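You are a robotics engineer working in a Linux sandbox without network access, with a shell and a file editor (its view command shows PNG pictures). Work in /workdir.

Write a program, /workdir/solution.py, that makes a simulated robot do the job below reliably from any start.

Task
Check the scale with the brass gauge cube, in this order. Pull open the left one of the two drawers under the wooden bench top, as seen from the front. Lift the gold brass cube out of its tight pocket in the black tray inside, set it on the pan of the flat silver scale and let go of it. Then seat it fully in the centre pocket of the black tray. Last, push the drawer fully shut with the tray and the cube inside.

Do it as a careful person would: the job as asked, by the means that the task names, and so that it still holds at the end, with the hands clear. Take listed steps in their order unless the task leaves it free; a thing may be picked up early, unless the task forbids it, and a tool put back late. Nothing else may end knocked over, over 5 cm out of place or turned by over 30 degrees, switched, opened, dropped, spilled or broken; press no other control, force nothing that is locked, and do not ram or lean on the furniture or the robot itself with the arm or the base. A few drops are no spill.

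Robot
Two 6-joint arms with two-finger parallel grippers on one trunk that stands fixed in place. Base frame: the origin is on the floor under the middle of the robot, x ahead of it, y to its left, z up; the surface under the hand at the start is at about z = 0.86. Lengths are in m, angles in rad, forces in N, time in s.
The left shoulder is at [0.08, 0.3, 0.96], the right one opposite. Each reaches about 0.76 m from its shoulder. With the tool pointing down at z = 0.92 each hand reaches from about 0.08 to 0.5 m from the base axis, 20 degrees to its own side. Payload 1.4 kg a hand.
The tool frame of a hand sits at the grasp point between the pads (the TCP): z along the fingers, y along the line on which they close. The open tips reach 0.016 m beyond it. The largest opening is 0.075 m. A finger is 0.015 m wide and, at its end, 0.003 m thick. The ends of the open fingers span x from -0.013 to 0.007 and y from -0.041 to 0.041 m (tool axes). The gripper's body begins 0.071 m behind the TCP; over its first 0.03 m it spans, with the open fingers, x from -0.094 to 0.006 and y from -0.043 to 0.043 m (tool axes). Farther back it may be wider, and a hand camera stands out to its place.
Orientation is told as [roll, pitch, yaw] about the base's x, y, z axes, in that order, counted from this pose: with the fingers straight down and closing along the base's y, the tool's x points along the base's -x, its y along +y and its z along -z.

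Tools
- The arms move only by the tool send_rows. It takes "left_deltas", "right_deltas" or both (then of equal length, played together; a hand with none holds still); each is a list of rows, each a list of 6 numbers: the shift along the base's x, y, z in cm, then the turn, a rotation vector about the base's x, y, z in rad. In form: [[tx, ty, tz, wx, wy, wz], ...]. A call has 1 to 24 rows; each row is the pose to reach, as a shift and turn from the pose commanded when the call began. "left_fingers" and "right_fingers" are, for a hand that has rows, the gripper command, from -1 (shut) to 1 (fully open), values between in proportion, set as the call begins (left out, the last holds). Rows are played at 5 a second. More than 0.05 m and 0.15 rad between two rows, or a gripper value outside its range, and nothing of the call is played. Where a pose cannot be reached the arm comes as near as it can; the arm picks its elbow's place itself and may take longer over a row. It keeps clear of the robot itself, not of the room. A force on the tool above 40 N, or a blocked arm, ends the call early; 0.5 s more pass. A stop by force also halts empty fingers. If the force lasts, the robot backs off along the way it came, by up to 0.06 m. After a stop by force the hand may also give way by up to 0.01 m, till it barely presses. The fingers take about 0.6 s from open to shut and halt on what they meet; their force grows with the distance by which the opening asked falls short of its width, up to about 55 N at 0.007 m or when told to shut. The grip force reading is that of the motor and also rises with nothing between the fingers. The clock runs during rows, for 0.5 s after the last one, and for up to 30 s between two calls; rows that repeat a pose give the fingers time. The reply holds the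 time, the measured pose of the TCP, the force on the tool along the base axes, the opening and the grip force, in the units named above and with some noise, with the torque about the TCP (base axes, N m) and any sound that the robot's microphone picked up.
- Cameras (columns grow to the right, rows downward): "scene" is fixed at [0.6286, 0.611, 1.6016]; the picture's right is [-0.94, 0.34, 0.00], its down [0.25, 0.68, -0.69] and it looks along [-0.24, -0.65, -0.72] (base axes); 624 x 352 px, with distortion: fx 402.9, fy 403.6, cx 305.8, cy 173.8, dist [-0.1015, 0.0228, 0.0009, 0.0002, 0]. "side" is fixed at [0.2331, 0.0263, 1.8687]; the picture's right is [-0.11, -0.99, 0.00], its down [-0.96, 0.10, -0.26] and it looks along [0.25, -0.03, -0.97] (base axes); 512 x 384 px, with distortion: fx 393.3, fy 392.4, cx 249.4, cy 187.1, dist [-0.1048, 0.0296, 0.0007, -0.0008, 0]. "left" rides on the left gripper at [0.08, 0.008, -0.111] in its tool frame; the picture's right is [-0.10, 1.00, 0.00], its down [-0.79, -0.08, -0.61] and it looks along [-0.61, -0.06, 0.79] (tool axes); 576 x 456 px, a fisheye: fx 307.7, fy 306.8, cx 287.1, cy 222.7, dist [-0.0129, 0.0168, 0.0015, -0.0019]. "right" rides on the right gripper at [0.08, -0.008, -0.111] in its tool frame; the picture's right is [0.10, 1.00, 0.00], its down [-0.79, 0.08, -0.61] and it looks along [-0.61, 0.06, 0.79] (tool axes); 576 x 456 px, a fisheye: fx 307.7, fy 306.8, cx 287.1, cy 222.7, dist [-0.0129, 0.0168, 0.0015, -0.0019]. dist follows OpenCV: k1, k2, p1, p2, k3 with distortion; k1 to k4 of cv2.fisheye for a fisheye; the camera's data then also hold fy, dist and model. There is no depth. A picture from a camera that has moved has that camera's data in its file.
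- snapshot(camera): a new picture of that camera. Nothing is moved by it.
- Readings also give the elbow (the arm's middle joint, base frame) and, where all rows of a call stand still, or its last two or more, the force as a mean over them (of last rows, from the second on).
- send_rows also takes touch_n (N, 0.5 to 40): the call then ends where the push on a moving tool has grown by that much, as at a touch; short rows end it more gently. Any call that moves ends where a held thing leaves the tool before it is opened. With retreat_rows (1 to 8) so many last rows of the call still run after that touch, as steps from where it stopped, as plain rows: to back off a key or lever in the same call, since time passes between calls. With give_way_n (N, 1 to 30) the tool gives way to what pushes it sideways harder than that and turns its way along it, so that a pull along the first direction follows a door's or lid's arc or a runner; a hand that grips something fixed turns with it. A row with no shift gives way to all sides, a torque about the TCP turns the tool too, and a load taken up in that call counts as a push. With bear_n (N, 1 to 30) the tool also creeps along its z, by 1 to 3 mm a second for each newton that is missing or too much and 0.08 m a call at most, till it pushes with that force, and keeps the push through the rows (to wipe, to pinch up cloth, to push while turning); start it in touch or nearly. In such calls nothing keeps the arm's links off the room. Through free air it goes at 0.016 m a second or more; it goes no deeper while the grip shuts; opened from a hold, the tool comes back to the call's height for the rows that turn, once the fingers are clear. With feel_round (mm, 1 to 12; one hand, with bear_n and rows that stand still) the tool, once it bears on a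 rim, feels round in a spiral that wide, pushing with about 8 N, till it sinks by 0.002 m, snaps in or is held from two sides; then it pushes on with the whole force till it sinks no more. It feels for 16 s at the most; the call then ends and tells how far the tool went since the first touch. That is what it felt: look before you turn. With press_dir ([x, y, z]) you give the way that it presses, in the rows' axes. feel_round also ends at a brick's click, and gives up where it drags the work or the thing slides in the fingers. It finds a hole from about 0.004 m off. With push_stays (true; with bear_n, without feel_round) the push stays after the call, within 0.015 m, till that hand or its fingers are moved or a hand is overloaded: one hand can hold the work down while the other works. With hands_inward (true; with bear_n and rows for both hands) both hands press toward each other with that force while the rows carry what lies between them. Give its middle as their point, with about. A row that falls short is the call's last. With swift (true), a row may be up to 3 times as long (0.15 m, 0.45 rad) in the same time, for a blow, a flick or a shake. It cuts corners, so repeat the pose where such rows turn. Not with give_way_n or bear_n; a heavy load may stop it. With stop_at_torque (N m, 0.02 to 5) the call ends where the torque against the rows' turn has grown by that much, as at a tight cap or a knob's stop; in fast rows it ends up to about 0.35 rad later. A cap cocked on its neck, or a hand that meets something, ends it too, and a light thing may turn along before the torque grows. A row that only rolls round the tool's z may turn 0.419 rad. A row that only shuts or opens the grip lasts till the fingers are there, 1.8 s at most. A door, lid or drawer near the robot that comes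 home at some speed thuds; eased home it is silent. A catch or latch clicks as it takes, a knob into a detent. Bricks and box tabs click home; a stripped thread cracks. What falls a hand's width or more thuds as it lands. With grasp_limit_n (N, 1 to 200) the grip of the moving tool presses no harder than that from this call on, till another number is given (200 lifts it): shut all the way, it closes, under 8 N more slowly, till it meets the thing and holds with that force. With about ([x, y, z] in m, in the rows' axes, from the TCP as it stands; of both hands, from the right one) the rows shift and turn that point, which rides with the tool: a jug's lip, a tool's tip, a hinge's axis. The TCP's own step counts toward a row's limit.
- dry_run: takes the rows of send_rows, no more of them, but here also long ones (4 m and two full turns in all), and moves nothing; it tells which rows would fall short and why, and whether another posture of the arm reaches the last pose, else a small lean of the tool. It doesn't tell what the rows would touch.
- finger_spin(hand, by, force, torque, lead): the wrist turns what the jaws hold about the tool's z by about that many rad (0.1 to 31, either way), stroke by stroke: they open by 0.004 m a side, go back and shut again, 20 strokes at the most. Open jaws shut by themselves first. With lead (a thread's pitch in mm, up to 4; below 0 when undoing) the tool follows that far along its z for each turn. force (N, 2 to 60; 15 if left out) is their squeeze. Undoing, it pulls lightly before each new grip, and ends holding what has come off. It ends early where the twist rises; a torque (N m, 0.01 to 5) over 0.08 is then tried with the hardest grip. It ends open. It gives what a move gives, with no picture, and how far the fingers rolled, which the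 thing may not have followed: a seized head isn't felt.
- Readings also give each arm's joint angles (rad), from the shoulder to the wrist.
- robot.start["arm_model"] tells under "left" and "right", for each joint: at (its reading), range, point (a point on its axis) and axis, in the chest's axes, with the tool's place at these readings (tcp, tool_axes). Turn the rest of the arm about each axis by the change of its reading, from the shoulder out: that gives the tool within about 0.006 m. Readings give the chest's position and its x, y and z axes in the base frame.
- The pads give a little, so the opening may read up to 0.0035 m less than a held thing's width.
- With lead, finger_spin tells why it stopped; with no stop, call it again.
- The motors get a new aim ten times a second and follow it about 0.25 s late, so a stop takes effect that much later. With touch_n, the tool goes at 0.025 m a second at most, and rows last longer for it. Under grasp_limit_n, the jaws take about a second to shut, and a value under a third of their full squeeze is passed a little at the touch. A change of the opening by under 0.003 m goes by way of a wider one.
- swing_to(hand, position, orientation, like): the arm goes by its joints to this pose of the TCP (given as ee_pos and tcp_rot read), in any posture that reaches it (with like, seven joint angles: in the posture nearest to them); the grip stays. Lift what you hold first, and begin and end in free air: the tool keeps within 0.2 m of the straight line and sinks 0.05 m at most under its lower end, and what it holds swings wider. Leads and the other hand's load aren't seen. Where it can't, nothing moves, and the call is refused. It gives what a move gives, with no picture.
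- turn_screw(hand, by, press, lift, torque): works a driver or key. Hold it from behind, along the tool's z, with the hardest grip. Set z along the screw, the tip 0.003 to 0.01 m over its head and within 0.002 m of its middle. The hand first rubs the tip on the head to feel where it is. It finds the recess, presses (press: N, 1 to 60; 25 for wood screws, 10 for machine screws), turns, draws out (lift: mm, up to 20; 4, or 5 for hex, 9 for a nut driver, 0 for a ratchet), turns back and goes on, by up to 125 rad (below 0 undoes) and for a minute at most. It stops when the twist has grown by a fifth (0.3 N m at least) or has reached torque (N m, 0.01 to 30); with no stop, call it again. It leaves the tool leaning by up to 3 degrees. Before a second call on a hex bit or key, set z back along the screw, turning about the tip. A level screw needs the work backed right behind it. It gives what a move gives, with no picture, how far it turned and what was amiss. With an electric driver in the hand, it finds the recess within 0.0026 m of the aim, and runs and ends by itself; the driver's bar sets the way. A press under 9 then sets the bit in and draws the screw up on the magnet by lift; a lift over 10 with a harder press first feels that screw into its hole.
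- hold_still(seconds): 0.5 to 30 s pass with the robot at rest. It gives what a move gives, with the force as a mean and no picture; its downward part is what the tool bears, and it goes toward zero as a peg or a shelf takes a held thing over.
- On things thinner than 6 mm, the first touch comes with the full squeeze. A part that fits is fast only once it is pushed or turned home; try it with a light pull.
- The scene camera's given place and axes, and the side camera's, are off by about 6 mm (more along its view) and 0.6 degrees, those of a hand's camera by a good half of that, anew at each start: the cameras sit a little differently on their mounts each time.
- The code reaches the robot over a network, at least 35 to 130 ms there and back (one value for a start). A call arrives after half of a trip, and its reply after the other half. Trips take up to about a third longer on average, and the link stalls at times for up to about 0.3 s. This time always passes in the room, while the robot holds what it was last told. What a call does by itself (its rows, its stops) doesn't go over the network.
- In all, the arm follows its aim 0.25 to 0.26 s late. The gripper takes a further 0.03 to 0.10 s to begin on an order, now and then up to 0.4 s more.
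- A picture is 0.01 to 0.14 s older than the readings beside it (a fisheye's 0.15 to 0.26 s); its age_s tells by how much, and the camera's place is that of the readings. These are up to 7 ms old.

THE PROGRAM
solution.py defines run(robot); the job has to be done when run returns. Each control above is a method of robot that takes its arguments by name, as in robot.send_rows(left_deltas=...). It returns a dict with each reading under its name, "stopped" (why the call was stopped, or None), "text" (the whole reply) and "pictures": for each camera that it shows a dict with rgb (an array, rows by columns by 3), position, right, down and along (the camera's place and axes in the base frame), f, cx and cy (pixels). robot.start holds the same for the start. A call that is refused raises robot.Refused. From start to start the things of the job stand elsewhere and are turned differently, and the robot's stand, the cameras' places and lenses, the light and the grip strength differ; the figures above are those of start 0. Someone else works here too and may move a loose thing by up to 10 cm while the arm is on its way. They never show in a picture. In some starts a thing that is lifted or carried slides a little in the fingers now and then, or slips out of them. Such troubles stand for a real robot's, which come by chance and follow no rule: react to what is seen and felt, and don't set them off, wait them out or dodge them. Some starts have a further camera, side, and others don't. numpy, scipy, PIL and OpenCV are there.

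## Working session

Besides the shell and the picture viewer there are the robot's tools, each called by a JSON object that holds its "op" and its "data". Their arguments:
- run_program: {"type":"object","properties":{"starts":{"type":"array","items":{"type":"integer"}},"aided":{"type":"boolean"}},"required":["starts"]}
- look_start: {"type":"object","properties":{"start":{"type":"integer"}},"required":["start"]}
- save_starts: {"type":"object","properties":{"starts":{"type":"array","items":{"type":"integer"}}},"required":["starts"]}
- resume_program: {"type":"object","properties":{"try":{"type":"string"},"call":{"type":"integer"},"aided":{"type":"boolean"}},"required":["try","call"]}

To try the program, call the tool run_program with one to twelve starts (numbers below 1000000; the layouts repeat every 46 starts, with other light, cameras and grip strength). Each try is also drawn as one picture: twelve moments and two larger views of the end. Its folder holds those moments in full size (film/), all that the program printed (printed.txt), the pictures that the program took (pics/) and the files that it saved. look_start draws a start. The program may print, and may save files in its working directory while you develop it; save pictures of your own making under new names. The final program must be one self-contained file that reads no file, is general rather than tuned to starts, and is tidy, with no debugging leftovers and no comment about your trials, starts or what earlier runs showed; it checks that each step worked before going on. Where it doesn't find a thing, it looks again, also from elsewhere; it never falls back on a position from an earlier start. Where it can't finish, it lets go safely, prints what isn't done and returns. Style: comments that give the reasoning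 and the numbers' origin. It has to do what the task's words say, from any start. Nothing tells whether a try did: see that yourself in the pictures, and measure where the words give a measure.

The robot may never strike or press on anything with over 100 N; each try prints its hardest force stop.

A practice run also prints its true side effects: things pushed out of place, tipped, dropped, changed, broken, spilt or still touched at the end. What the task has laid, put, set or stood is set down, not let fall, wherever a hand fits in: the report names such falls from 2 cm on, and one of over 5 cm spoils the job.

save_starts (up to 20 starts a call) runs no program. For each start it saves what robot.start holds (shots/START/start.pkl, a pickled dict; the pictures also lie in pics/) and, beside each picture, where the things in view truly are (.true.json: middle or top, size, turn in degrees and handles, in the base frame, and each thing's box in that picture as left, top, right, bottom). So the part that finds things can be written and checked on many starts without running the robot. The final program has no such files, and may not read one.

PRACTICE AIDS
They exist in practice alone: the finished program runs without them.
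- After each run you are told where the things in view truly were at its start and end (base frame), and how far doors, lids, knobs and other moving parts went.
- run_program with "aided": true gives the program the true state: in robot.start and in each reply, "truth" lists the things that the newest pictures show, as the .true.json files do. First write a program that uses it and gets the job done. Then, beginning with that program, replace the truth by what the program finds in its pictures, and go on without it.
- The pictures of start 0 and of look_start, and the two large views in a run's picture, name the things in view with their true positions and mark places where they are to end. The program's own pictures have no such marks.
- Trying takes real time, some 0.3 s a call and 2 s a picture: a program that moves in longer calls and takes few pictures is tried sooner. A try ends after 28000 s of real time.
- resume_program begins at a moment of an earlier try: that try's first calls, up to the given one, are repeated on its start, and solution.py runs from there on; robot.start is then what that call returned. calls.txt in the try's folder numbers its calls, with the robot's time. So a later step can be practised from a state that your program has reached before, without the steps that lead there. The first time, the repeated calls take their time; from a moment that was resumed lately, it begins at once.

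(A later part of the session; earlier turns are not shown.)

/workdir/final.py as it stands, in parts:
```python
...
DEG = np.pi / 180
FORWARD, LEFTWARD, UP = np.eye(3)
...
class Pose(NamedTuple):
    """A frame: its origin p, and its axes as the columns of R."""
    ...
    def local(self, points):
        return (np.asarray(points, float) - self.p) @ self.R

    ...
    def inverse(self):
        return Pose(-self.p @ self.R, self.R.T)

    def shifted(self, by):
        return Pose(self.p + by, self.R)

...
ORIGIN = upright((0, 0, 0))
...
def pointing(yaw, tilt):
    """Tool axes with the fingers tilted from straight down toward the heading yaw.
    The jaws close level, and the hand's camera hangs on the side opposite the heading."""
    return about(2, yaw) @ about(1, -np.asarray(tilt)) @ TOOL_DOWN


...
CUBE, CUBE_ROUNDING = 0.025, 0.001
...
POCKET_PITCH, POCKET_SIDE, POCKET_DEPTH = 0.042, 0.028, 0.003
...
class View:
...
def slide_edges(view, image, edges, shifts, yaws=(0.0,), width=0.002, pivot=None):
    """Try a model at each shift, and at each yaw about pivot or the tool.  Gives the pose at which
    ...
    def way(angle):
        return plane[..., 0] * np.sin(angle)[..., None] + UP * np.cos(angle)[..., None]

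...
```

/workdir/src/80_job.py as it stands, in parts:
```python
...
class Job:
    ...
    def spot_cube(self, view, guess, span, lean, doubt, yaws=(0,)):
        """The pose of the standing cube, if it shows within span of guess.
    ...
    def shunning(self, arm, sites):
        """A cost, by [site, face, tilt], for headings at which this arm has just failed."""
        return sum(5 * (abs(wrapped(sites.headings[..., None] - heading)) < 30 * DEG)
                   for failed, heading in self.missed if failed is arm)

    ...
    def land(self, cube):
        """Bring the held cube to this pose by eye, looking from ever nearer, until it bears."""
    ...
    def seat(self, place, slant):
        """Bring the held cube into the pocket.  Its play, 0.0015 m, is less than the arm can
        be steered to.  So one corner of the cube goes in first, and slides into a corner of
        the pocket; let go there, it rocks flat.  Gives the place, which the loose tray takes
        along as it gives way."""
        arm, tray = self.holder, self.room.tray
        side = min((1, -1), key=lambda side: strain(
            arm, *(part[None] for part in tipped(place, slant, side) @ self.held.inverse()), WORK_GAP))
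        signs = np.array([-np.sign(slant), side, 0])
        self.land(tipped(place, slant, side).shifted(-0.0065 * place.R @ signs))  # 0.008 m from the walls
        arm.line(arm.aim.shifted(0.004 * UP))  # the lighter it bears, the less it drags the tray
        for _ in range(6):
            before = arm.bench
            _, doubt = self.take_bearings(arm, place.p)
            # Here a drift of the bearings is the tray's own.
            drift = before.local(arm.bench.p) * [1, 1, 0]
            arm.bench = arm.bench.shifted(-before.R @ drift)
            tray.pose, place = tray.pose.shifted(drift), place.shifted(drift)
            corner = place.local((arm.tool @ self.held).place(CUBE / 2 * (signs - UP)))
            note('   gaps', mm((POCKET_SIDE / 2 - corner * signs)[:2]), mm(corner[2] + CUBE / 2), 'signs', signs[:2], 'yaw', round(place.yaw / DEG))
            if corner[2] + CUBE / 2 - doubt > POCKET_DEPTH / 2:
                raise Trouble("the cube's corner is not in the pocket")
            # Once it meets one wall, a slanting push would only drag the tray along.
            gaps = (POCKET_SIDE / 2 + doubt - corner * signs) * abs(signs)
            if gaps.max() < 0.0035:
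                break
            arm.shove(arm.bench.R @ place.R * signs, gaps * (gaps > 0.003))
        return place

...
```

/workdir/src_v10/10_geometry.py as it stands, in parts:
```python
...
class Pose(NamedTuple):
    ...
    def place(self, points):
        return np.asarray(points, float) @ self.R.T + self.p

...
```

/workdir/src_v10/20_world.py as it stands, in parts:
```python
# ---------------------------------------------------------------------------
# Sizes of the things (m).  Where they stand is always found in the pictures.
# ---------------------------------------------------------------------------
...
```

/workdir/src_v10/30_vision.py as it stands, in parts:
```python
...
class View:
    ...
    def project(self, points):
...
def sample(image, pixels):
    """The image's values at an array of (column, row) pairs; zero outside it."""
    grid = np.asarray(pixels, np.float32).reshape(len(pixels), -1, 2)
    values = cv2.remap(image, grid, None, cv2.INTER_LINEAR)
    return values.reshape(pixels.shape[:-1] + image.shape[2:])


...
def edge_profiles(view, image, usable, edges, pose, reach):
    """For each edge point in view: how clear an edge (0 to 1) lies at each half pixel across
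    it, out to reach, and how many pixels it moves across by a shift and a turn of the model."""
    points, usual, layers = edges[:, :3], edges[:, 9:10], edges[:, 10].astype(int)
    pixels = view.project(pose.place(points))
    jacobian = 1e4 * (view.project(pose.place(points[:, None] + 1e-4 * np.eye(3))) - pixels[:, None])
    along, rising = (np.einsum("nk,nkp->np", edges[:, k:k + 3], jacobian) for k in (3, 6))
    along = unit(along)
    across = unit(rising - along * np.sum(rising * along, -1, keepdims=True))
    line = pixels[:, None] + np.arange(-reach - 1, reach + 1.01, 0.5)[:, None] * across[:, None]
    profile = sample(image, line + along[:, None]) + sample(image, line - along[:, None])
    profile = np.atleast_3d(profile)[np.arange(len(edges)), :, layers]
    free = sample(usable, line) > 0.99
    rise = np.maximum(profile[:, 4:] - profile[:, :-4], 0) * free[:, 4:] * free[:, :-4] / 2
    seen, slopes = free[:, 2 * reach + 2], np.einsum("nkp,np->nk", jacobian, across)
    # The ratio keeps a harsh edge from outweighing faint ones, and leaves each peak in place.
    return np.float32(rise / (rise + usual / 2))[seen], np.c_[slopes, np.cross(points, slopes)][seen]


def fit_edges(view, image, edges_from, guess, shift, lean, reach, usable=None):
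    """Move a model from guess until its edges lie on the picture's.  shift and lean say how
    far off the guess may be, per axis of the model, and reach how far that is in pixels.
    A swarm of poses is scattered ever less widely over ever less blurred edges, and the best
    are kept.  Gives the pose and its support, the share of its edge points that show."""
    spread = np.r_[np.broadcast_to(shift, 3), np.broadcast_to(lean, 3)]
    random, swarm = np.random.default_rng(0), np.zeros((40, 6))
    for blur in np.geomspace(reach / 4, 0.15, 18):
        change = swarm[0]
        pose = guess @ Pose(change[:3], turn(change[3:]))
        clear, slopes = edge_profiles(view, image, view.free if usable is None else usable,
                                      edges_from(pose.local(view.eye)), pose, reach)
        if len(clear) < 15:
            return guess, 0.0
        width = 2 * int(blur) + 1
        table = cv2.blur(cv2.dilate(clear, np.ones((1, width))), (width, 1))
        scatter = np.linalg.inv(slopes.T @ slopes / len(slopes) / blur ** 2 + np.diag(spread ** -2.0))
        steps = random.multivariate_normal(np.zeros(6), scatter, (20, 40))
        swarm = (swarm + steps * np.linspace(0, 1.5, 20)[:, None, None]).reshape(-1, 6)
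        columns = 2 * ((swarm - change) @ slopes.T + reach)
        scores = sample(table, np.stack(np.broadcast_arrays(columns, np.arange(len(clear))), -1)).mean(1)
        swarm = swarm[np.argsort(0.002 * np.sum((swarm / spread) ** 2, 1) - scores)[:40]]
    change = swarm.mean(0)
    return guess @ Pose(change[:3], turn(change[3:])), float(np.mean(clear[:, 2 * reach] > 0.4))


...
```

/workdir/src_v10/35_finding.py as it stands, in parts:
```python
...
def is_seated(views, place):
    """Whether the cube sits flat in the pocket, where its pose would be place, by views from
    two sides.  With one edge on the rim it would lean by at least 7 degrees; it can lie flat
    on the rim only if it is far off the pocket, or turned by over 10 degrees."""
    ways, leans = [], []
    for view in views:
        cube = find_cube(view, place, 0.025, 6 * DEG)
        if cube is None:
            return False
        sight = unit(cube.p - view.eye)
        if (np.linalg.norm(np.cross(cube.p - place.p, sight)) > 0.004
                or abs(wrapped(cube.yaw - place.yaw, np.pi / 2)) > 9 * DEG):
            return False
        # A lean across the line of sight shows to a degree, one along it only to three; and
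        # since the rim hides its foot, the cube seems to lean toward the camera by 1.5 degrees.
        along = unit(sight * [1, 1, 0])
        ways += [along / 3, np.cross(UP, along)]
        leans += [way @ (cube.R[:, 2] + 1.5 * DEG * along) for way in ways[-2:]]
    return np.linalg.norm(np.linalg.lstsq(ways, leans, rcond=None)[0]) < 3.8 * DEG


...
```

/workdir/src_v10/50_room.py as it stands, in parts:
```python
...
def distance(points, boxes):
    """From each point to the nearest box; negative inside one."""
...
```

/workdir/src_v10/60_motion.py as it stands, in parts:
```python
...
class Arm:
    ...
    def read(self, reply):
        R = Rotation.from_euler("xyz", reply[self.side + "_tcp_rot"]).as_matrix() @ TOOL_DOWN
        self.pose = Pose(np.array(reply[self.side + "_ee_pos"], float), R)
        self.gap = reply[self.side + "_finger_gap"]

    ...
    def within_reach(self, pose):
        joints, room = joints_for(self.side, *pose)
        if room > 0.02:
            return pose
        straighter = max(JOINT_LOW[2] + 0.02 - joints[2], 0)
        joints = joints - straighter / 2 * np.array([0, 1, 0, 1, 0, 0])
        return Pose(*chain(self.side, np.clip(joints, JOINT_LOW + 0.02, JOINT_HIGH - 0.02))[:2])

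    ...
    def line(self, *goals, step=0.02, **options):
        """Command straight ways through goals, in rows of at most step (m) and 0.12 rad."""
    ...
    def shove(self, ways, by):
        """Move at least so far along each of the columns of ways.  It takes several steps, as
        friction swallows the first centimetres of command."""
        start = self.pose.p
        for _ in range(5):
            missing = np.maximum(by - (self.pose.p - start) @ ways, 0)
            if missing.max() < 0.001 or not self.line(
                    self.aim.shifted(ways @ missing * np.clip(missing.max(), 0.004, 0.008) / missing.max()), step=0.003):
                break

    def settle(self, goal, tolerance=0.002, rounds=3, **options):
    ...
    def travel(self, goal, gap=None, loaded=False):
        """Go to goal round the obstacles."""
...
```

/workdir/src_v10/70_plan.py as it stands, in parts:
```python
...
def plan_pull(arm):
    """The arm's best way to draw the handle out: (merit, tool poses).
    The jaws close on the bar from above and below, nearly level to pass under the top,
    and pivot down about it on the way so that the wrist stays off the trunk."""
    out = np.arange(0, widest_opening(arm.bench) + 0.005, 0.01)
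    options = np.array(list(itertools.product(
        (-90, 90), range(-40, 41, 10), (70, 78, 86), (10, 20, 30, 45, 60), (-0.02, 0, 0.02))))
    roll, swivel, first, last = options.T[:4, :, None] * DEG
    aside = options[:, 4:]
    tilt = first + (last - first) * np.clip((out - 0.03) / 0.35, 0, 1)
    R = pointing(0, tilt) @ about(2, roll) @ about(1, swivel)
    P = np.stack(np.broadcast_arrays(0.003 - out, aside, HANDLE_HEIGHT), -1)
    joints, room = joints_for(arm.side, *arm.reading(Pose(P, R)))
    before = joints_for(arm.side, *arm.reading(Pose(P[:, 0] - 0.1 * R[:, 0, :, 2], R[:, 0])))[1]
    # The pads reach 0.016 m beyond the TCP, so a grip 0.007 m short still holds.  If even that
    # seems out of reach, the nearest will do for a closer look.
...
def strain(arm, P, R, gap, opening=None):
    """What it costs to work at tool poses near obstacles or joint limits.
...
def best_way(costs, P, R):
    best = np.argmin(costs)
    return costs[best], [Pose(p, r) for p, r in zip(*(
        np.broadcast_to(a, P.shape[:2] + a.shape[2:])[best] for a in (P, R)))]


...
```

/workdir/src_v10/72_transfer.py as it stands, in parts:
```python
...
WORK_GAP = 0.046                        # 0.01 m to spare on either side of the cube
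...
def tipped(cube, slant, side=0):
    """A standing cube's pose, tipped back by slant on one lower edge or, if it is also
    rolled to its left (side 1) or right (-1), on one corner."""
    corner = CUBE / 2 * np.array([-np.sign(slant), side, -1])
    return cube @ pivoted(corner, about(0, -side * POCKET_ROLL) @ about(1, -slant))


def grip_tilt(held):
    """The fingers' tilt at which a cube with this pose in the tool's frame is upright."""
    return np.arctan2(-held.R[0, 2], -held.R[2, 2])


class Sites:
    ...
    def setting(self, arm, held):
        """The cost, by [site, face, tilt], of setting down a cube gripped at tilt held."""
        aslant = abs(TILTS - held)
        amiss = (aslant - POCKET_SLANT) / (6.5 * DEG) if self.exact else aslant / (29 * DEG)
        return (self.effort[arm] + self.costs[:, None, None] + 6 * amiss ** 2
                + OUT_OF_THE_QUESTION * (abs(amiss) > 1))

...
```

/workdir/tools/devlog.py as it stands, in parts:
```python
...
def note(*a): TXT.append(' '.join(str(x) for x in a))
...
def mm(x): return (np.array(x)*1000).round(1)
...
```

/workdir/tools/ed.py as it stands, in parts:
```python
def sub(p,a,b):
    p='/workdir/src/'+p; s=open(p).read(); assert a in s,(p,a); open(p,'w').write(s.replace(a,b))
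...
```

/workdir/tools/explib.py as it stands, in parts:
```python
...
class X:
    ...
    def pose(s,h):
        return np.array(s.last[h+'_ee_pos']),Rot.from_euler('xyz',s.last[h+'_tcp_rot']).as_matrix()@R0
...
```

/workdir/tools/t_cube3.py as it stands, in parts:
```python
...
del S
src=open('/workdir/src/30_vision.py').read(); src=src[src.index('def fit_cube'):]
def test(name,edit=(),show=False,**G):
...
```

```bash
cd /workdir && cat > /tmp/e.py <<'EOF'
exec(open('/workdir/tools/ed.py').read())
V='30_vision.py'
sub(V,'''    jacobian = 1e4 * (view.project(pose.place(points[:, None] + 1e-4 * np.eye(3))) - pixels[:, None])
''','''    nudged = view.project(pose.place(points[:, None] + 1e-4 * np.eye(3)))
    jacobian = (nudged - pixels[:, None]) / 1e-4
''')
sub(V,'''    return np.float32(rise / (rise + usual / 2))[seen], np.c_[slopes, np.cross(points, slopes)][seen]
''','''    clear = np.float32(rise / (rise + usual / 2))
    return clear[seen], np.c_[slopes, np.cross(points, slopes)][seen]
''')
sub(V,'''        scatter = np.linalg.inv(slopes.T @ slopes / len(slopes) / blur ** 2 + np.diag(spread ** -2.0))
        steps = random.multivariate_normal(np.zeros(6), scatter, (20, 40))
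''','''        stiffness = slopes.T @ slopes / len(slopes) / blur ** 2 + np.diag(spread ** -2.0)
        steps = random.multivariate_normal(np.zeros(6), np.linalg.inv(stiffness), (20, 40))
''')
sub(V,'''        scores = sample(table, np.stack(np.broadcast_arrays(columns, np.arange(len(clear))), -1)).mean(1)
''','''        cells = np.stack(np.broadcast_arrays(columns, np.arange(len(clear))), -1)
        scores = sample(table, cells).mean(1)
''')
sub('35_finding.py','''        # A lean across the line of sight shows to a degree, one along it only to three; and
        # since the rim hides its foot, the cube seems to lean toward the camera by 1.5 degrees.
''','''        # A lean across the line of sight shows to a degree, one along it only to three; and
        # since the rim hides its foot, the cube seems to lean toward the camera by 1.5 degrees.
''')
EOF
python3 /tmp/e.py; for x in "35_finding.py 110" "36_bench.py 8" "36_bench.py 28" "36_bench.py 93" ; do set -- $x; sed -n "$2p" src/$1; done; awk 'length>100 {print FILENAME": "FNR": "$0}' src/*.py
```

```text
    """By the open drawer's side walls, whose inner faces are darker than their tops and the floor."""
    bench, score = slide_edges(view, view.wood, slab, np.arange(0.25, 0.95, 0.01)[:, None] * FORWARD,
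    return score > 0.4 and votes[max(end - 40, 0):end].sum() > 25 and votes[end + 1:end + 13].sum() < -8
        means.append(np.sum(sample(busy, pixels) * free, 1) / np.maximum(free.sum(1), 0.8 * len(points)))
src/35_finding.py: 110:     """By the open drawer's side walls, whose inner faces are darker than their tops and the floor."""
src/36_bench.py: 8:     bench, score = slide_edges(view, view.wood, slab, np.arange(0.25, 0.95, 0.01)[:, None] * FORWARD,
src/36_bench.py: 28:     return score > 0.4 and votes[max(end - 40, 0):end].sum() > 25 and votes[end + 1:end + 13].sum() < -8
src/36_bench.py: 93:         means.append(np.sum(sample(busy, pixels) * free, 1) / np.maximum(free.sum(1), 0.8 * len(points)))
src/50_room.py: 61:         on_it = self.pose is not None and distance(self.pose.local(point) * [1, 1, 0], self.boxes) < 0
src/60_motion.py: 176:                     self.aim.shifted(ways @ missing * np.clip(missing.max(), 0.004, 0.008) / missing.max()), step=0.003):
src/70_plan.py: 95:               for y in np.arange(-0.28, 0.29, 0.04) for heading in (-90, 90) for tilt in (0, 15, 30)]
src/70_plan.py: 108:         (-90, 0, 90), (-30, 0, 30), (5, 20, 40, 60), (60, 75), (-0.3, -0.21, -0.12, 0.12, 0.21, 0.3))))
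src/70_plan.py: 115:     return best_way(costs.max(1) + costs.mean(1) + (abs(heading) + 0.5 * (last - first))[:, 0], P, R)
src/72_transfer.py: 10: STAND_OFF = 0.11                        # a hand first looks from here: its reading may be 0.04 m off
src/72_transfer.py: 85:     chosen = np.argsort(abs(apart - 0.09) + random.uniform(0, 0.2, len(spots)) + (apart < 0.05))[:60]
src/72_transfer.py: 99:     spots = np.array(list(itertools.product((-0.05, -0.035, -0.02, 0), (-0.04, -0.02, 0, 0.02, 0.04),
src/80_job.py: 161:             target = spots[np.argmin(np.linalg.norm((spots - self.last_site) * [1, 1, 0.2], axis=1))]
src/80_job.py: 186:         if np.linalg.norm(drift[:2]) > 0.025 or abs(bench.yaw) > 8 * DEG:  # too much for the readings
src/80_job.py: 204:             left.travel(left.within_reach(Pose(np.array([0.3, 0.3, 1.08]), pointing(heading, 45 * DEG))))
src/80_job.py: 312:             if arm.line(*map(arm.reading, way[2:-1] + [way[-1].shifted(-0.03 * FORWARD)]), step=0.008):
src/80_job.py: 381:                 seen = self.spot_cube(view, cube, 0.05, (DEG, DEG, (12 if steep else 4) * DEG), doubt)
src/80_job.py: 439:             arm, *(part[None] for part in tipped(place, slant, side) @ self.held.inverse()), WORK_GAP))
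src/80_job.py: 441:         self.land(tipped(place, slant, side).shifted(-0.0065 * place.R @ signs))  # 0.008 m from the walls
src/80_job.py: 451:             note('   gaps', mm((POCKET_SIDE / 2 - corner * signs)[:2]), mm(corner[2] + CUBE / 2), 'signs', signs[:2], 'yaw', round(place.yaw / DEG))
src/80_job.py: 484:         costs = [sites.setting(self.arms.index(arm), grip_tilt(self.held)) + self.shunning(arm, sites)
```

```bash
cd /workdir && cat > /tmp/e.py <<'EOF'
exec(open('/workdir/tools/ed.py').read())
sub('35_finding.py','''"""By the open drawer's side walls, whose inner faces are darker than their tops and the floor."""''',
 '''"""By the open drawer's side walls: their inner faces are darker than tops and floor."""''')
B='36_bench.py'
sub(B,'''    bench, score = slide_edges(view, view.wood, slab, np.arange(0.25, 0.95, 0.01)[:, None] * FORWARD,
                               np.arange(-80, 81, 2) * DEG, 0.02, ORIGIN.p)
''','''    ahead = np.arange(0.25, 0.95, 0.01)[:, None] * FORWARD
    bench, score = slide_edges(view, view.wood, slab, ahead, np.arange(-80, 81, 2) * DEG,
                               0.02, ORIGIN.p)
''')
sub(B,'''    return score > 0.4 and votes[max(end - 40, 0):end].sum() > 25 and votes[end + 1:end + 13].sum() < -8
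''','''    right, left = votes[max(end - 40, 0):end], votes[end + 1:end + 13]
    return score > 0.4 and right.sum() > 25 and left.sum() < -8
''')
sub(B,'''        means.append(np.sum(sample(busy, pixels) * free, 1) / np.maximum(free.sum(1), 0.8 * len(points)))
''','''        means.append(np.sum(sample(busy, pixels) * free, 1)
                     / np.maximum(free.sum(1), 0.8 * len(points)))
''')
sub('50_room.py','''        on_it = self.pose is not None and distance(self.pose.local(point) * [1, 1, 0], self.boxes) < 0
        return self.foot if on_it else self.ground
''','''        if self.pose is not None and distance(self.pose.local(point) * [1, 1, 0], self.boxes) < 0:
            return self.foot
        return self.ground
''')
sub('60_motion.py','''            if missing.max() < 0.001 or not self.line(
                    self.aim.shifted(ways @ missing * np.clip(missing.max(), 0.004, 0.008) / missing.max()), step=0.003):
                break
''','''            if missing.max() < 0.001:
                break
            missing *= np.clip(missing.max(), 0.004, 0.008) / missing.max()
            if not self.line(self.aim.shifted(ways @ missing), step=0.003):
                break
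''')
P='70_plan.py'
sub(P,'''              for y in np.arange(-0.28, 0.29, 0.04) for heading in (-90, 90) for tilt in (0, 15, 30)]
''','''              for y in np.arange(-0.28, 0.29, 0.04) for heading in (-90, 90)
              for tilt in (0, 15, 30)]
''')
sub(P,'''    options = np.array(list(itertools.product(
        (-90, 0, 90), (-30, 0, 30), (5, 20, 40, 60), (60, 75), (-0.3, -0.21, -0.12, 0.12, 0.21, 0.3))))
''','''    options = np.array(list(itertools.product((-90, 0, 90), (-30, 0, 30), (5, 20, 40, 60), (60, 75),
                                              (-0.3, -0.21, -0.12, 0.12, 0.21, 0.3))))
''')
sub(P,'''    return best_way(costs.max(1) + costs.mean(1) + (abs(heading) + 0.5 * (last - first))[:, 0], P, R)
''','''    turning = (abs(heading) + 0.5 * (last - first))[:, 0]
    return best_way(costs.max(1) + costs.mean(1) + turning, P, R)
''')
T='72_transfer.py'
sub(T,"# a hand first looks from here: its reading may be 0.04 m off","# a hand first looks from here, as it may be 0.04 m off")
sub(T,'''    chosen = np.argsort(abs(apart - 0.09) + random.uniform(0, 0.2, len(spots)) + (apart < 0.05))[:60]
''','''    ranks = abs(apart - 0.09) + random.uniform(0, 0.2, len(spots)) + (apart < 0.05)
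    chosen = np.argsort(ranks)[:60]
''')
sub(T,'''    spots = np.array(list(itertools.product((-0.05, -0.035, -0.02, 0), (-0.04, -0.02, 0, 0.02, 0.04),
                                            np.arange(0, 90, 15) * DEG)))
''','''    spots = np.array(list(itertools.product(
        (-0.05, -0.035, -0.02, 0), (-0.04, -0.02, 0, 0.02, 0.04), np.arange(0, 90, 15) * DEG)))
''')
J='80_job.py'
sub(J,'''            target = spots[np.argmin(np.linalg.norm((spots - self.last_site) * [1, 1, 0.2], axis=1))]
''','''            away = np.linalg.norm((spots - self.last_site) * [1, 1, 0.2], axis=1)
            target = spots[np.argmin(away)]
''')
sub(J,'''        if np.linalg.norm(drift[:2]) > 0.025 or abs(bench.yaw) > 8 * DEG:  # too much for the readings
''','''        if np.linalg.norm(drift[:2]) > 0.025 or abs(bench.yaw) > 8 * DEG:  # more than readings err
''')
sub(J,'''            left.travel(left.within_reach(Pose(np.array([0.3, 0.3, 1.08]), pointing(heading, 45 * DEG))))
''','''            lookout = Pose(np.array([0.3, 0.3, 1.08]), pointing(heading, 45 * DEG))
            left.travel(left.within_reach(lookout))
''')
sub(J,'''            if arm.line(*map(arm.reading, way[2:-1] + [way[-1].shifted(-0.03 * FORWARD)]), step=0.008):
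''','''            way[-1] = way[-1].shifted(-0.03 * FORWARD)
            if arm.line(*map(arm.reading, way[2:]), step=0.008):
''')
sub(J,'''                seen = self.spot_cube(view, cube, 0.05, (DEG, DEG, (12 if steep else 4) * DEG), doubt)
''','''                lean = np.array([1, 1, 12 if steep else 4]) * DEG
                seen = self.spot_cube(view, cube, 0.05, lean, doubt)
''')
sub(J,'''        side = min((1, -1), key=lambda side: strain(
            arm, *(part[None] for part in tipped(place, slant, side) @ self.held.inverse()), WORK_GAP))
        signs = np.array([-np.sign(slant), side, 0])
        self.land(tipped(place, slant, side).shifted(-0.0065 * place.R @ signs))  # 0.008 m from the walls
''','''        tools = [tipped(place, slant, side) @ self.held.inverse() for side in (1, -1)]
        side = (1, -1)[np.argmin(strain(arm, *map(np.array, zip(*tools)), WORK_GAP))]
        signs = np.array([-np.sign(slant), side, 0])
        # The corner comes down 0.008 m from the pocket's walls, so that it cannot miss.
        self.land(tipped(place, slant, side).shifted(-0.0065 * place.R @ signs))
''')
sub(J,'''            note('   gaps', mm((POCKET_SIDE / 2 - corner * signs)[:2]), mm(corner[2] + CUBE / 2), 'signs', signs[:2], 'yaw', round(place.yaw / DEG))
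''','')
sub(J,'''        costs = [sites.setting(self.arms.index(arm), grip_tilt(self.held)) + self.shunning(arm, sites)
                 for sites in onward]
''','''        costs = [sites.setting(self.arms.index(arm), grip_tilt(self.held))
                 + self.shunning(arm, sites) for sites in onward]
''')
EOF
python3 /tmp/e.py; awk 'length>100 {print FILENAME": "FNR": "$0}' src/*.py; sh build.sh; ls src; cat src/0* 2>/dev/null | head -50; head -30 final.py
```

```text
10_geometry.py
20_world.py
30_vision.py
35_finding.py
36_bench.py
40_arm.py
50_room.py
60_motion.py
70_plan.py
72_transfer.py
80_job.py
90_run.py
import copy
import itertools
import time
from typing import NamedTuple

import cv2
import numpy as np
from scipy.spatial.transform import Rotation

# ---------------------------------------------------------------------------
# Poses
# ---------------------------------------------------------------------------

DEG = np.pi / 180
FORWARD, LEFTWARD, UP = np.eye(3)
TOOL_DOWN = np.diag([-1.0, 1.0, -1.0])  # the tool's axes at roll = pitch = yaw = 0


def about(axis, angle):
    """Rotation matrices about axis 0, 1 or 2, for one angle or an array of them."""
    angle = np.asarray(angle, float)
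    i, j = (axis + 1) % 3, (axis + 2) % 3
    R = np.zeros(angle.shape + (3, 3))
    R[..., axis, axis] = 1
    R[..., i, i] = R[..., j, j] = np.cos(angle)
    R[..., j, i] = np.sin(angle)
    R[..., i, j] = -np.sin(angle)
    return R
```

```bash
cd /workdir && cat > /tmp/e.py <<'EOF'
exec(open('/workdir/tools/ed.py').read())
sub('10_geometry.py','import copy\n','''"""Check the scale with the brass gauge cube: open the left drawer, set the cube on the
scale's pan, seat it in the tray's centre pocket, and shut the drawer.

The arms' readings are off by far more than the pocket's play, so the hands' cameras steer all
fine work.  Known outlines (bench front, handle, tray, scale, cube) are fitted to each picture,
and the arm's reckoning is set right by them.  Each step is checked by sight, grip or sound,
and is taken up again from a fresh look if the cube slips or a thing has been moved.
"""

import copy
''')
sub('20_world.py','# Sizes of the things (m).  Where they stand is always found in the pictures.','# Measured sizes of the things (m).  Where they stand is always found in the pictures.')
EOF
python3 /tmp/e.py; sh build.sh
```

```text
(no output)
```

{"op": "run_program", "data": {"starts": [37,38,2,7,14,15,20,28,29,30,16,41], "aided": true}}

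```text
start 37: the program ran to its end; ended at 387 s after 234 calls; force stops 0; side effects: none; picture: runs/043_start37/film.png
truly, at the start (base frame, m): left inspection bench drawer middle [0.819, -0.016, 0.737], slid to 0.0 (shut 0.0, open 0.445); parts scale pan top [0.768, -0.2, 0.878], turned -90.0 degrees; parts scale tare button middle [0.664, -0.255, 0.879], slid to -0.0 (shut 0.0, open 0.002)
truly, at the end (base frame, m): left inspection bench drawer middle [0.819, -0.016, 0.737], slid to -0.0 (shut 0.0, open 0.445); parts scale pan top [0.768, -0.2, 0.878], turned -90.0 degrees
truly, parts that move: left inspection bench drawer slides from 0 (shut) to 445 (open) mm: 0 at the start, 0 to 380.5 on the way, -0 at the end; parts scale tare button slides from 0 (shut) to 2 (open) mm: -0 at the start, -0 to -0 on the way, -0 at the end; press ram slides from 0 (shut) to 38 (open) mm: -0 at the start, -0 to -0 on the way, -0 at the end; press lever turns from 0 (shut) to 90 (open) degrees: -0 at the start, -0 to -0 on the way, -0 at the end
#26 Setback: the tray has been moved.
#76 Setback: the scale has been moved.
#233 Done: shut the drawer.

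start 38: the program ran to its end; ended at 277 s after 159 calls; force stops 0; side effects: none; picture: runs/043_start38/film.png
truly, at the start (base frame, m): left inspection bench drawer middle [0.819, 0.184, 0.737], slid to 0.0 (shut 0.0, open 0.445); parts scale pan top [0.768, 0.0, 0.878], turned -90.0 degrees; hand brush middle [0.68, -0.43, 0.899], turned -87.0 degrees; parts scale tare button middle [0.664, -0.055, 0.879], slid to -0.0 (shut 0.0, open 0.002)
truly, at the end (base frame, m): left inspection bench drawer middle [0.819, 0.184, 0.737], slid to -0.0 (shut 0.0, open 0.445); brass cube middle [0.789, -0.072, 0.727], turned -88.0 degrees; parts scale pan top [0.768, 0.0, 0.878], turned -90.0 degrees; black sample tray middle centre pocket top [0.79, -0.074, 0.715], turned -89.0 degrees
truly, parts that move: left inspection bench drawer slides from 0 (shut) to 445 (open) mm: 0 at the start, 0 to 372.6 on the way, -0 at the end; parts scale tare button slides from 0 (shut) to 2 (open) mm: -0 at the start, -0 to -0 on the way, -0 at the end; press ram slides from 0 (shut) to 38 (open) mm: -0 at the start, -0 to -0 on the way, -0 at the end; press lever turns from 0 (shut) to 90 (open) degrees: -0 at the start, -0 to -0 on the way, -0 at the end
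#158 Done: shut the drawer.

start 2: the program ran to its end; ended at 242 s after 122 calls; force stops 0; side effects: none; picture: runs/043_start2/film.png
truly, at the start (base frame, m): left inspection bench drawer middle [0.78, -0.308, 0.737], slid to 0.0 (shut 0.0, open 0.445); parts scale pan top [0.614, -0.402, 0.878], turned -135.0 degrees; parts scale tare button middle [0.501, -0.367, 0.879], slid to -0.0 (shut 0.0, open 0.002); parts scale middle [0.601, -0.389, 0.869], turned -135.0 degrees; hand brush middle [0.247, -0.644, 0.899], turned -132.0 degrees
truly, at the end (base frame, m): left inspection bench drawer middle [0.78, -0.308, 0.737], slid to -0.0 (shut 0.0, open 0.445); parts scale pan top [0.614, -0.402, 0.878], turned -135.0 degrees; hand brush middle [0.247, -0.644, 0.899], turned -132.0 degrees; parts scale tare button middle [0.501, -0.367, 0.879], slid to -0.0 (shut 0.0, open 0.002); parts scale middle [0.601, -0.389, 0.869], turned -135.0 degrees
truly, parts that move: left inspection bench drawer slides from 0 (shut) to 445 (open) mm: 0 at the start, 0 to 379.8 on the way, -0 at the end; parts scale tare button slides from 0 (shut) to 2 (open) mm: -0 at the start, -0 to -0 on the way, -0 at the end; press ram slides from 0 (shut) to 38 (open) mm: -0 at the start, -0 to -0 on the way, -0 at the end; press lever turns from 0 (shut) to 90 (open) degrees: -0 at the start, -0 to -0 on the way, -0 at the end
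#120 Done: shut the drawer.

start 7: the program ran to its end; ended at 281 s after 160 calls; force stops 0; side effects: none; picture: runs/043_start7/film.png
truly, at the start (base frame, m): left inspection bench drawer middle [0.869, 0.334, 0.737], slid to 0.0 (shut 0.0, open 0.445); parts scale pan top [0.818, 0.15, 0.878], turned -90.0 degrees; hand brush middle [0.73, -0.28, 0.899], turned -87.0 degrees
truly, at the end (base frame, m): left inspection bench drawer middle [0.869, 0.334, 0.737], slid to -0.0 (shut 0.0, open 0.445); brass cube middle [0.965, 0.191, 0.727], turned 90.0 degrees; parts scale pan top [0.818, 0.15, 0.878], turned -90.0 degrees
truly, parts that move: left inspection bench drawer slides from 0 (shut) to 445 (open) mm: 0 at the start, 0 to 422.6 on the way, -0 at the end; parts scale tare button slides from 0 (shut) to 2 (open) mm: -0 at the start, -0 to -0 on the way, -0 at the end; press ram slides from 0 (shut) to 38 (open) mm: -0 at the start, -0 to -0 on the way, -0 at the end; press lever turns from 0 (shut) to 90 (open) degrees: -0 at the start, -0 to -0 on the way, -0 at the end
#159 Done: shut the drawer.

start 14: the program ran to its end; ended at 368 s after 227 calls; force stops 0; side effects: none; picture: runs/043_start14/film.png
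truly, at the start (base frame, m): left inspection bench drawer middle [0.851, -0.096, 0.737], slid to 0.0 (shut 0.0, open 0.445); parts scale pan top [0.684, -0.19, 0.878], turned -135.0 degrees; parts scale tare button middle [0.572, -0.155, 0.879], slid to -0.0 (shut 0.0, open 0.002); parts scale middle [0.672, -0.177, 0.869], turned -135.0 degrees; hand brush middle [0.318, -0.432, 0.899], turned -132.0 degrees; inspection card middle [0.537, -0.566, 0.86], turned -131.0 degrees; right inspection bench drawer middle [0.35, -0.596, 0.737], slid to 0.0 (shut 0.0, open 0.445); reject dish middle [0.467, -0.721, 0.881], turned -135.0 degrees; ink pad middle [0.679, -0.707, 0.868], turned -135.0 degrees
truly, at the end (base frame, m): left inspection bench drawer middle [0.851, -0.096, 0.737], slid to -0.0 (shut 0.0, open 0.445); brass cube middle [0.834, -0.076, 0.727], turned -45.0 degrees; parts scale pan top [0.684, -0.19, 0.878], turned -135.0 degrees; hand brush middle [0.318, -0.432, 0.899], turned -132.0 degrees; microfibre cloth middle [0.131, -0.741, 0.863]; inspection card middle [0.537, -0.566, 0.86], turned -131.0 degrees; right inspection bench drawer middle [0.35, -0.596, 0.737], slid to 0.0 (shut 0.0, open 0.445); reject dish middle [0.467, -0.721, 0.881], turned -135.0 degrees
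truly, parts that move: left inspection bench drawer slides from 0 (shut) to 445 (open) mm: 0 at the start, 0 to 420.2 on the way, -0 at the end; parts scale tare button slides from 0 (shut) to 2 (open) mm: -0 at the start, -0 to -0 on the way, -0 at the end; right inspection bench drawer slides from 0 (shut) to 445 (open) mm: 0 at the start, 0 to 0 on the way, 0 at the end; press ram slides from 0 (shut) to 38 (open) mm: -0 at the start, -0 to -0 on the way, -0 at the end; press lever turns from 0 (shut) to 90 (open) degrees: -0 at the start, -0 to -0 on the way, -0 at the end
#226 Done: shut the drawer.

start 15: the program ran to its end; ended at 310 s after 182 calls; force stops 0; side effects: none; picture: runs/043_start15/film.png
truly, at the start (base frame, m): left inspection bench drawer middle [0.886, -0.131, 0.737], slid to 0.0 (shut 0.0, open 0.445); parts scale pan top [0.72, -0.225, 0.878], turned -135.0 degrees; hand brush middle [0.353, -0.467, 0.899], turned -132.0 degrees; parts scale tare button middle [0.607, -0.19, 0.879], slid to -0.0 (shut 0.0, open 0.002)
truly, at the end (base frame, m): left inspection bench drawer middle [0.886, -0.131, 0.737], slid to -0.0 (shut 0.0, open 0.445); brass cube middle [0.903, -0.328, 0.727], turned -45.0 degrees; parts scale pan top [0.72, -0.225, 0.878], turned -135.0 degrees; hand brush middle [0.353, -0.467, 0.899], turned -132.0 degrees; microfibre cloth middle [0.166, -0.777, 0.863]; right inspection bench drawer middle [0.386, -0.632, 0.737], slid to 0.0 (shut 0.0, open 0.445); inspection card middle [0.573, -0.601, 0.86], turned -131.0 degrees
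truly, parts that move: left inspection bench drawer slides from 0 (shut) to 445 (open) mm: 0 at the start, 0 to 445 on the way, -0 at the end; parts scale tare button slides from 0 (shut) to 2 (open) mm: -0 at the start, -0 to -0 on the way, -0 at the end; right inspection bench drawer slides from 0 (shut) to 445 (open) mm: 0 at the start, 0 to 0 on the way, 0 at the end; press ram slides from 0 (shut) to 38 (open) mm: -0 at the start, -0 to -0 on the way, -0 at the end; press lever turns from 0 (shut) to 90 (open) degrees: -0 at the start, -0 to -0 on the way, -0 at the end
#49 Setback: the cube has slipped out of the fingers.
#107 Setback: the cube has slipped out of the fingers.
#181 Done: shut the drawer.

start 20: the program ran to its end; ended at 227 s after 135 calls; force stops 0; side effects: none; picture: runs/043_start20/film.png
truly, at the start (base frame, m): left inspection bench drawer middle [0.851, -0.237, 0.737], slid to 0.0 (shut 0.0, open 0.445); parts scale pan top [0.684, -0.331, 0.878], turned -135.0 degrees; hand brush middle [0.318, -0.573, 0.899], turned -132.0 degrees; right inspection bench drawer middle [0.35, -0.738, 0.737], slid to 0.0 (shut 0.0, open 0.445); inspection card middle [0.537, -0.707, 0.86], turned -131.0 degrees; parts scale tare button middle [0.572, -0.296, 0.879], slid to -0.0 (shut 0.0, open 0.002); microfibre cloth middle [0.131, -0.883, 0.863]
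truly, at the end (base frame, m): left inspection bench drawer middle [0.851, -0.237, 0.737], slid to -0.0 (shut 0.0, open 0.445); parts scale pan top [0.684, -0.331, 0.878], turned -135.0 degrees; hand brush middle [0.318, -0.573, 0.899], turned -132.0 degrees; parts scale tare button middle [0.572, -0.296, 0.879], slid to -0.0 (shut 0.0, open 0.002)
truly, parts that move: left inspection bench drawer slides from 0 (shut) to 445 (open) mm: 0 at the start, 0 to 392.8 on the way, -0 at the end; right inspection bench drawer slides from 0 (shut) to 445 (open) mm: 0 at the start, 0 to 0 on the way, 0 at the end; parts scale tare button slides from 0 (shut) to 2 (open) mm: -0 at the start, -0 to -0 on the way, -0 at the end; press ram slides from 0 (shut) to 38 (open) mm: -0 at the start, -0 to -0 on the way, -0 at the end; press lever turns from 0 (shut) to 90 (open) degrees: -0 at the start, -0 to -0 on the way, -0 at the end
#134 Done: shut the drawer.

start 28: the program ran to its end; ended at 268 s after 159 calls; force stops 0; side effects: none; picture: runs/043_start28/film.png
truly, at the start (base frame, m): left inspection bench drawer middle [0.819, -0.116, 0.737], slid to 0.0 (shut 0.0, open 0.445); parts scale pan top [0.768, -0.3, 0.878], turned -90.0 degrees; parts scale tare button middle [0.664, -0.355, 0.879], slid to -0.0 (shut 0.0, open 0.002)
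truly, at the end (base frame, m): left inspection bench drawer middle [0.819, -0.116, 0.737], slid to -0.0 (shut 0.0, open 0.445); parts scale pan top [0.768, -0.3, 0.878], turned -90.0 degrees
truly, parts that move: left inspection bench drawer slides from 0 (shut) to 445 (open) mm: 0 at the start, 0 to 339.6 on the way, -0 at the end; parts scale tare button slides from 0 (shut) to 2 (open) mm: -0 at the start, -0 to -0 on the way, -0 at the end; press ram slides from 0 (shut) to 38 (open) mm: -0 at the start, -0 to -0 on the way, -0 at the end; press lever turns from 0 (shut) to 90 (open) degrees: -0 at the start, -0 to -0 on the way, -0 at the end; right inspection bench drawer slides from 0 (shut) to 445 (open) mm: 0 at the start, 0 to 0 on the way, 0 at the end
#158 Done: shut the drawer.

start 29: the program ran to its end; ended at 237 s after 128 calls; force stops 0; side effects: none; picture: runs/043_start29/film.png
truly, at the start (base frame, m): left inspection bench drawer middle [0.78, -0.237, 0.737], slid to 0.0 (shut 0.0, open 0.445); parts scale pan top [0.614, -0.331, 0.878], turned -135.0 degrees; parts scale tare button middle [0.501, -0.296, 0.879], slid to -0.0 (shut 0.0, open 0.002); parts scale middle [0.601, -0.318, 0.869], turned -135.0 degrees; hand brush middle [0.247, -0.573, 0.899], turned -132.0 degrees
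truly, at the end (base frame, m): left inspection bench drawer middle [0.78, -0.237, 0.737], slid to -0.0 (shut 0.0, open 0.445); brass cube middle [0.758, -0.442, 0.727], turned -136.0 degrees; parts scale pan top [0.614, -0.331, 0.878], turned -135.0 degrees; hand brush middle [0.247, -0.573, 0.899], turned -132.0 degrees; parts scale tare button middle [0.501, -0.296, 0.879], slid to -0.0 (shut 0.0, open 0.002); inspection card middle [0.467, -0.707, 0.86], turned -131.0 degrees; parts scale middle [0.601, -0.318, 0.869], turned -135.0 degrees
truly, parts that move: left inspection bench drawer slides from 0 (shut) to 445 (open) mm: 0 at the start, 0 to 375.6 on the way, -0 at the end; parts scale tare button slides from 0 (shut) to 2 (open) mm: -0 at the start, -0 to -0 on the way, -0 at the end; press ram slides from 0 (shut) to 38 (open) mm: -0 at the start, -0 to -0 on the way, -0 at the end; press lever turns from 0 (shut) to 90 (open) degrees: -0 at the start, -0 to -0 on the way, -0 at the end
#127 Done: shut the drawer.

start 30: the program ran to its end; ended at 372 s after 204 calls; force stops 0; side effects: none; picture: runs/043_start30/film.png
truly, at the start (base frame, m): left inspection bench drawer middle [0.78, -0.167, 0.737], slid to 0.0 (shut 0.0, open 0.445); parts scale pan top [0.614, -0.26, 0.878], turned -135.0 degrees; parts scale tare button middle [0.501, -0.226, 0.879], slid to -0.0 (shut 0.0, open 0.002); parts scale middle [0.601, -0.247, 0.869], turned -135.0 degrees; hand brush middle [0.247, -0.502, 0.899], turned -132.0 degrees; inspection card middle [0.467, -0.636, 0.86], turned -131.0 degrees; right inspection bench drawer middle [0.28, -0.667, 0.737], slid to 0.0 (shut 0.0, open 0.445); blue cube tray middle [0.771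, -0.064, 0.865], turned -135.0 degrees
truly, at the end (base frame, m): left inspection bench drawer middle [0.78, -0.167, 0.737], slid to -0.0 (shut 0.0, open 0.445); brass cube middle [0.776, -0.148, 0.727], turned 46.0 degrees; parts scale pan top [0.614, -0.26, 0.878], turned -135.0 degrees; black sample tray middle centre pocket top [0.775, -0.147, 0.715], turned -134.0 degrees; hand brush middle [0.247, -0.502, 0.899], turned -132.0 degrees; inspection card middle [0.467, -0.636, 0.86], turned -131.0 degrees; parts scale tare button middle [0.501, -0.226, 0.879], slid to -0.0 (shut 0.0, open 0.002); right inspection bench drawer middle [0.28, -0.667, 0.737], slid to 0.0 (shut 0.0, open 0.445); reject dish middle [0.396, -0.792, 0.881], turned -135.0 degrees
truly, parts that move: left inspection bench drawer slides from 0 (shut) to 445 (open) mm: 0 at the start, 0 to 379.9 on the way, -0 at the end; parts scale tare button slides from 0 (shut) to 2 (open) mm: -0 at the start, -0 to -0 on the way, -0 at the end; right inspection bench drawer slides from 0 (shut) to 445 (open) mm: 0 at the start, 0 to 0 on the way, 0 at the end; press ram slides from 0 (shut) to 38 (open) mm: -0 at the start, -0 to -0 on the way, -0 at the end; press lever turns from 0 (shut) to 90 (open) degrees: -0 at the start, -0 to -0 on the way, -0 at the end
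#26 Setback: the tray has been moved.
#31 Setback: the tray has been moved.
#203 Done: shut the drawer.

start 16: the program ran to its end; ended at 288 s after 174 calls; force stops 0; side effects: none; picture: runs/043_start16/film.png
truly, at the start (base frame, m): left inspection bench drawer middle [0.819, 0.184, 0.737], slid to 0.0 (shut 0.0, open 0.445); parts scale pan top [0.768, 0.0, 0.878], turned -90.0 degrees; hand brush middle [0.68, -0.43, 0.899], turned -87.0 degrees; parts scale tare button middle [0.664, -0.055, 0.879], slid to -0.0 (shut 0.0, open 0.002)
truly, at the end (base frame, m): left inspection bench drawer middle [0.819, 0.184, 0.737], slid to -0.0 (shut 0.0, open 0.445); brass cube middle [0.936, 0.043, 0.727], turned -89.0 degrees; parts scale pan top [0.768, 0.0, 0.878], turned -90.0 degrees
truly, parts that move: left inspection bench drawer slides from 0 (shut) to 445 (open) mm: 0 at the start, 0 to 381.2 on the way, -0 at the end; parts scale tare button slides from 0 (shut) to 2 (open) mm: -0 at the start, -0 to -0 on the way, -0 at the end; press ram slides from 0 (shut) to 38 (open) mm: -0 at the start, -0 to -0 on the way, -0 at the end; press lever turns from 0 (shut) to 90 (open) degrees: -0 at the start, -0 to -0 on the way, -0 at the end
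#80 Setback: the cube has slipped out of the fingers.
#101 Setback: the cube has slipped out of the fingers.
#173 Done: shut the drawer.

start 41: the program ran to its end; ended at 344 s after 204 calls; force stops 0; side effects: none; picture: runs/043_start41/film.png
truly, at the start (base frame, m): left inspection bench drawer middle [0.819, 0.084, 0.737], slid to 0.0 (shut 0.0, open 0.445); parts scale pan top [0.768, -0.1, 0.878], turned -90.0 degrees; parts scale tare button middle [0.664, -0.155, 0.879], slid to -0.0 (shut 0.0, open 0.002); blue cube tray middle [0.74, 0.15, 0.865], turned -90.0 degrees; hand brush middle [0.68, -0.53, 0.899], turned -87.0 degrees; parts scale middle [0.75, -0.1, 0.869], turned -90.0 degrees
truly, at the end (base frame, m): left inspection bench drawer middle [0.819, 0.084, 0.737], slid to -0.0 (shut 0.0, open 0.445); brass cube middle [0.866, -0.061, 0.727], turned -91.0 degrees; parts scale pan top [0.768, -0.1, 0.878], turned -90.0 degrees; black sample tray middle centre pocket top [0.867, -0.062, 0.715], turned -91.0 degrees
truly, parts that move: left inspection bench drawer slides from 0 (shut) to 445 (open) mm: 0 at the start, 0 to 346 on the way, -0 at the end; parts scale tare button slides from 0 (shut) to 2 (open) mm: -0 at the start, -0 to -0 on the way, -0 at the end; press ram slides from 0 (shut) to 38 (open) mm: -0 at the start, -0 to -0 on the way, -0 at the end
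#203 Done: shut the drawer.
```

```bash
cd /workdir; for d in runs/043_start*; do echo "== $d"; grep -E "inspect" $d/log.txt | sed -E 's/az.*TRUE/TRUE/' ; grep -E "heard: (thud|[^c])|out of reach|stopped" $d/log.txt | cut -c1-170; done
```

```text
== runs/043_start14
   inspect True TRUE cube rel [-1.4 -1.4 12. ] yaw 0.0 tilt 0
== runs/043_start15
   inspect True TRUE cube rel [-2.1  0.7 12. ] yaw 1.0 tilt 0
#49 t=103.7 r pick n=3 d=[ 0.  0. 20.] p=[0.5299, -0.0358, 0.7805] F=[-0.1, 0.3, -0.2] gap=0.0001/39.9 stopped in row 3 (right hand): the held thing left the tool; the co
#107 t=182.4 r pick n=3 d=[ 0.  0. 20.] p=[0.6916, -0.2105, 0.9423] F=[2.6, 0.4, 0.2] gap=0.0/35.4 stopped in row 3 (right hand): the held thing left the tool; the comman
== runs/043_start16
   inspect True TRUE cube rel [ 1.  1. 12.] yaw 0.0 tilt 90
#80 t=126.5 l pick n=3 d=[ 0.  0. 20.] p=[0.7186, 0.051, 0.9435] F=[0.0, -0.4, 0.0] gap=0.0002/17.1 stopped in row 3 (left hand): the held thing left the tool; the comman
#100 t=155.5 l withdraw<pick n=5 d=[-22.8   6.   38. ] p=[0.6944, 0.0537, 0.9919] F=[0.8, 0.0, 0.2] gap=0.0/8.4 stopped in row 5 (left hand): the held thing left the tool
== runs/043_start2
   inspect True TRUE cube rel [ 0.  0. 12.] yaw 0.0 tilt 0
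== runs/043_start20
   inspect True TRUE cube rel [-1.4  1.4 12. ] yaw 0.0 tilt 0
== runs/043_start28
   inspect True TRUE cube rel [-1.  1. 12.] yaw 0.0 tilt 0
== runs/043_start29
   inspect True TRUE cube rel [-2.1 -0.8 12. ] yaw 1.0 tilt 0
== runs/043_start30
   inspect True TRUE cube rel [ 0.7 -0.7 12. ] yaw 0.0 tilt 0
#159 t=282.0 l travel<land<seat n=22 d=[ 48.6 110.4  39.8] p=[0.4713, 0.0509, 0.8567] F=[7.5, -4.5, -0.1] gap=0.0247/41.6  ['left hand out of reach, approached as far as 
== runs/043_start37
   inspect True TRUE cube rel [ 0.  0. 12.] yaw -2.0 tilt 0
== runs/043_start38
   inspect True TRUE cube rel [-1.  2. 12.] yaw 1.0 tilt 0
== runs/043_start41
   inspect True TRUE cube rel [-1.  1. 12.] yaw 0.0 tilt 0
== runs/043_start7
   inspect True TRUE cube rel [ 0.  1. 12.] yaw 0.0 tilt 0
```

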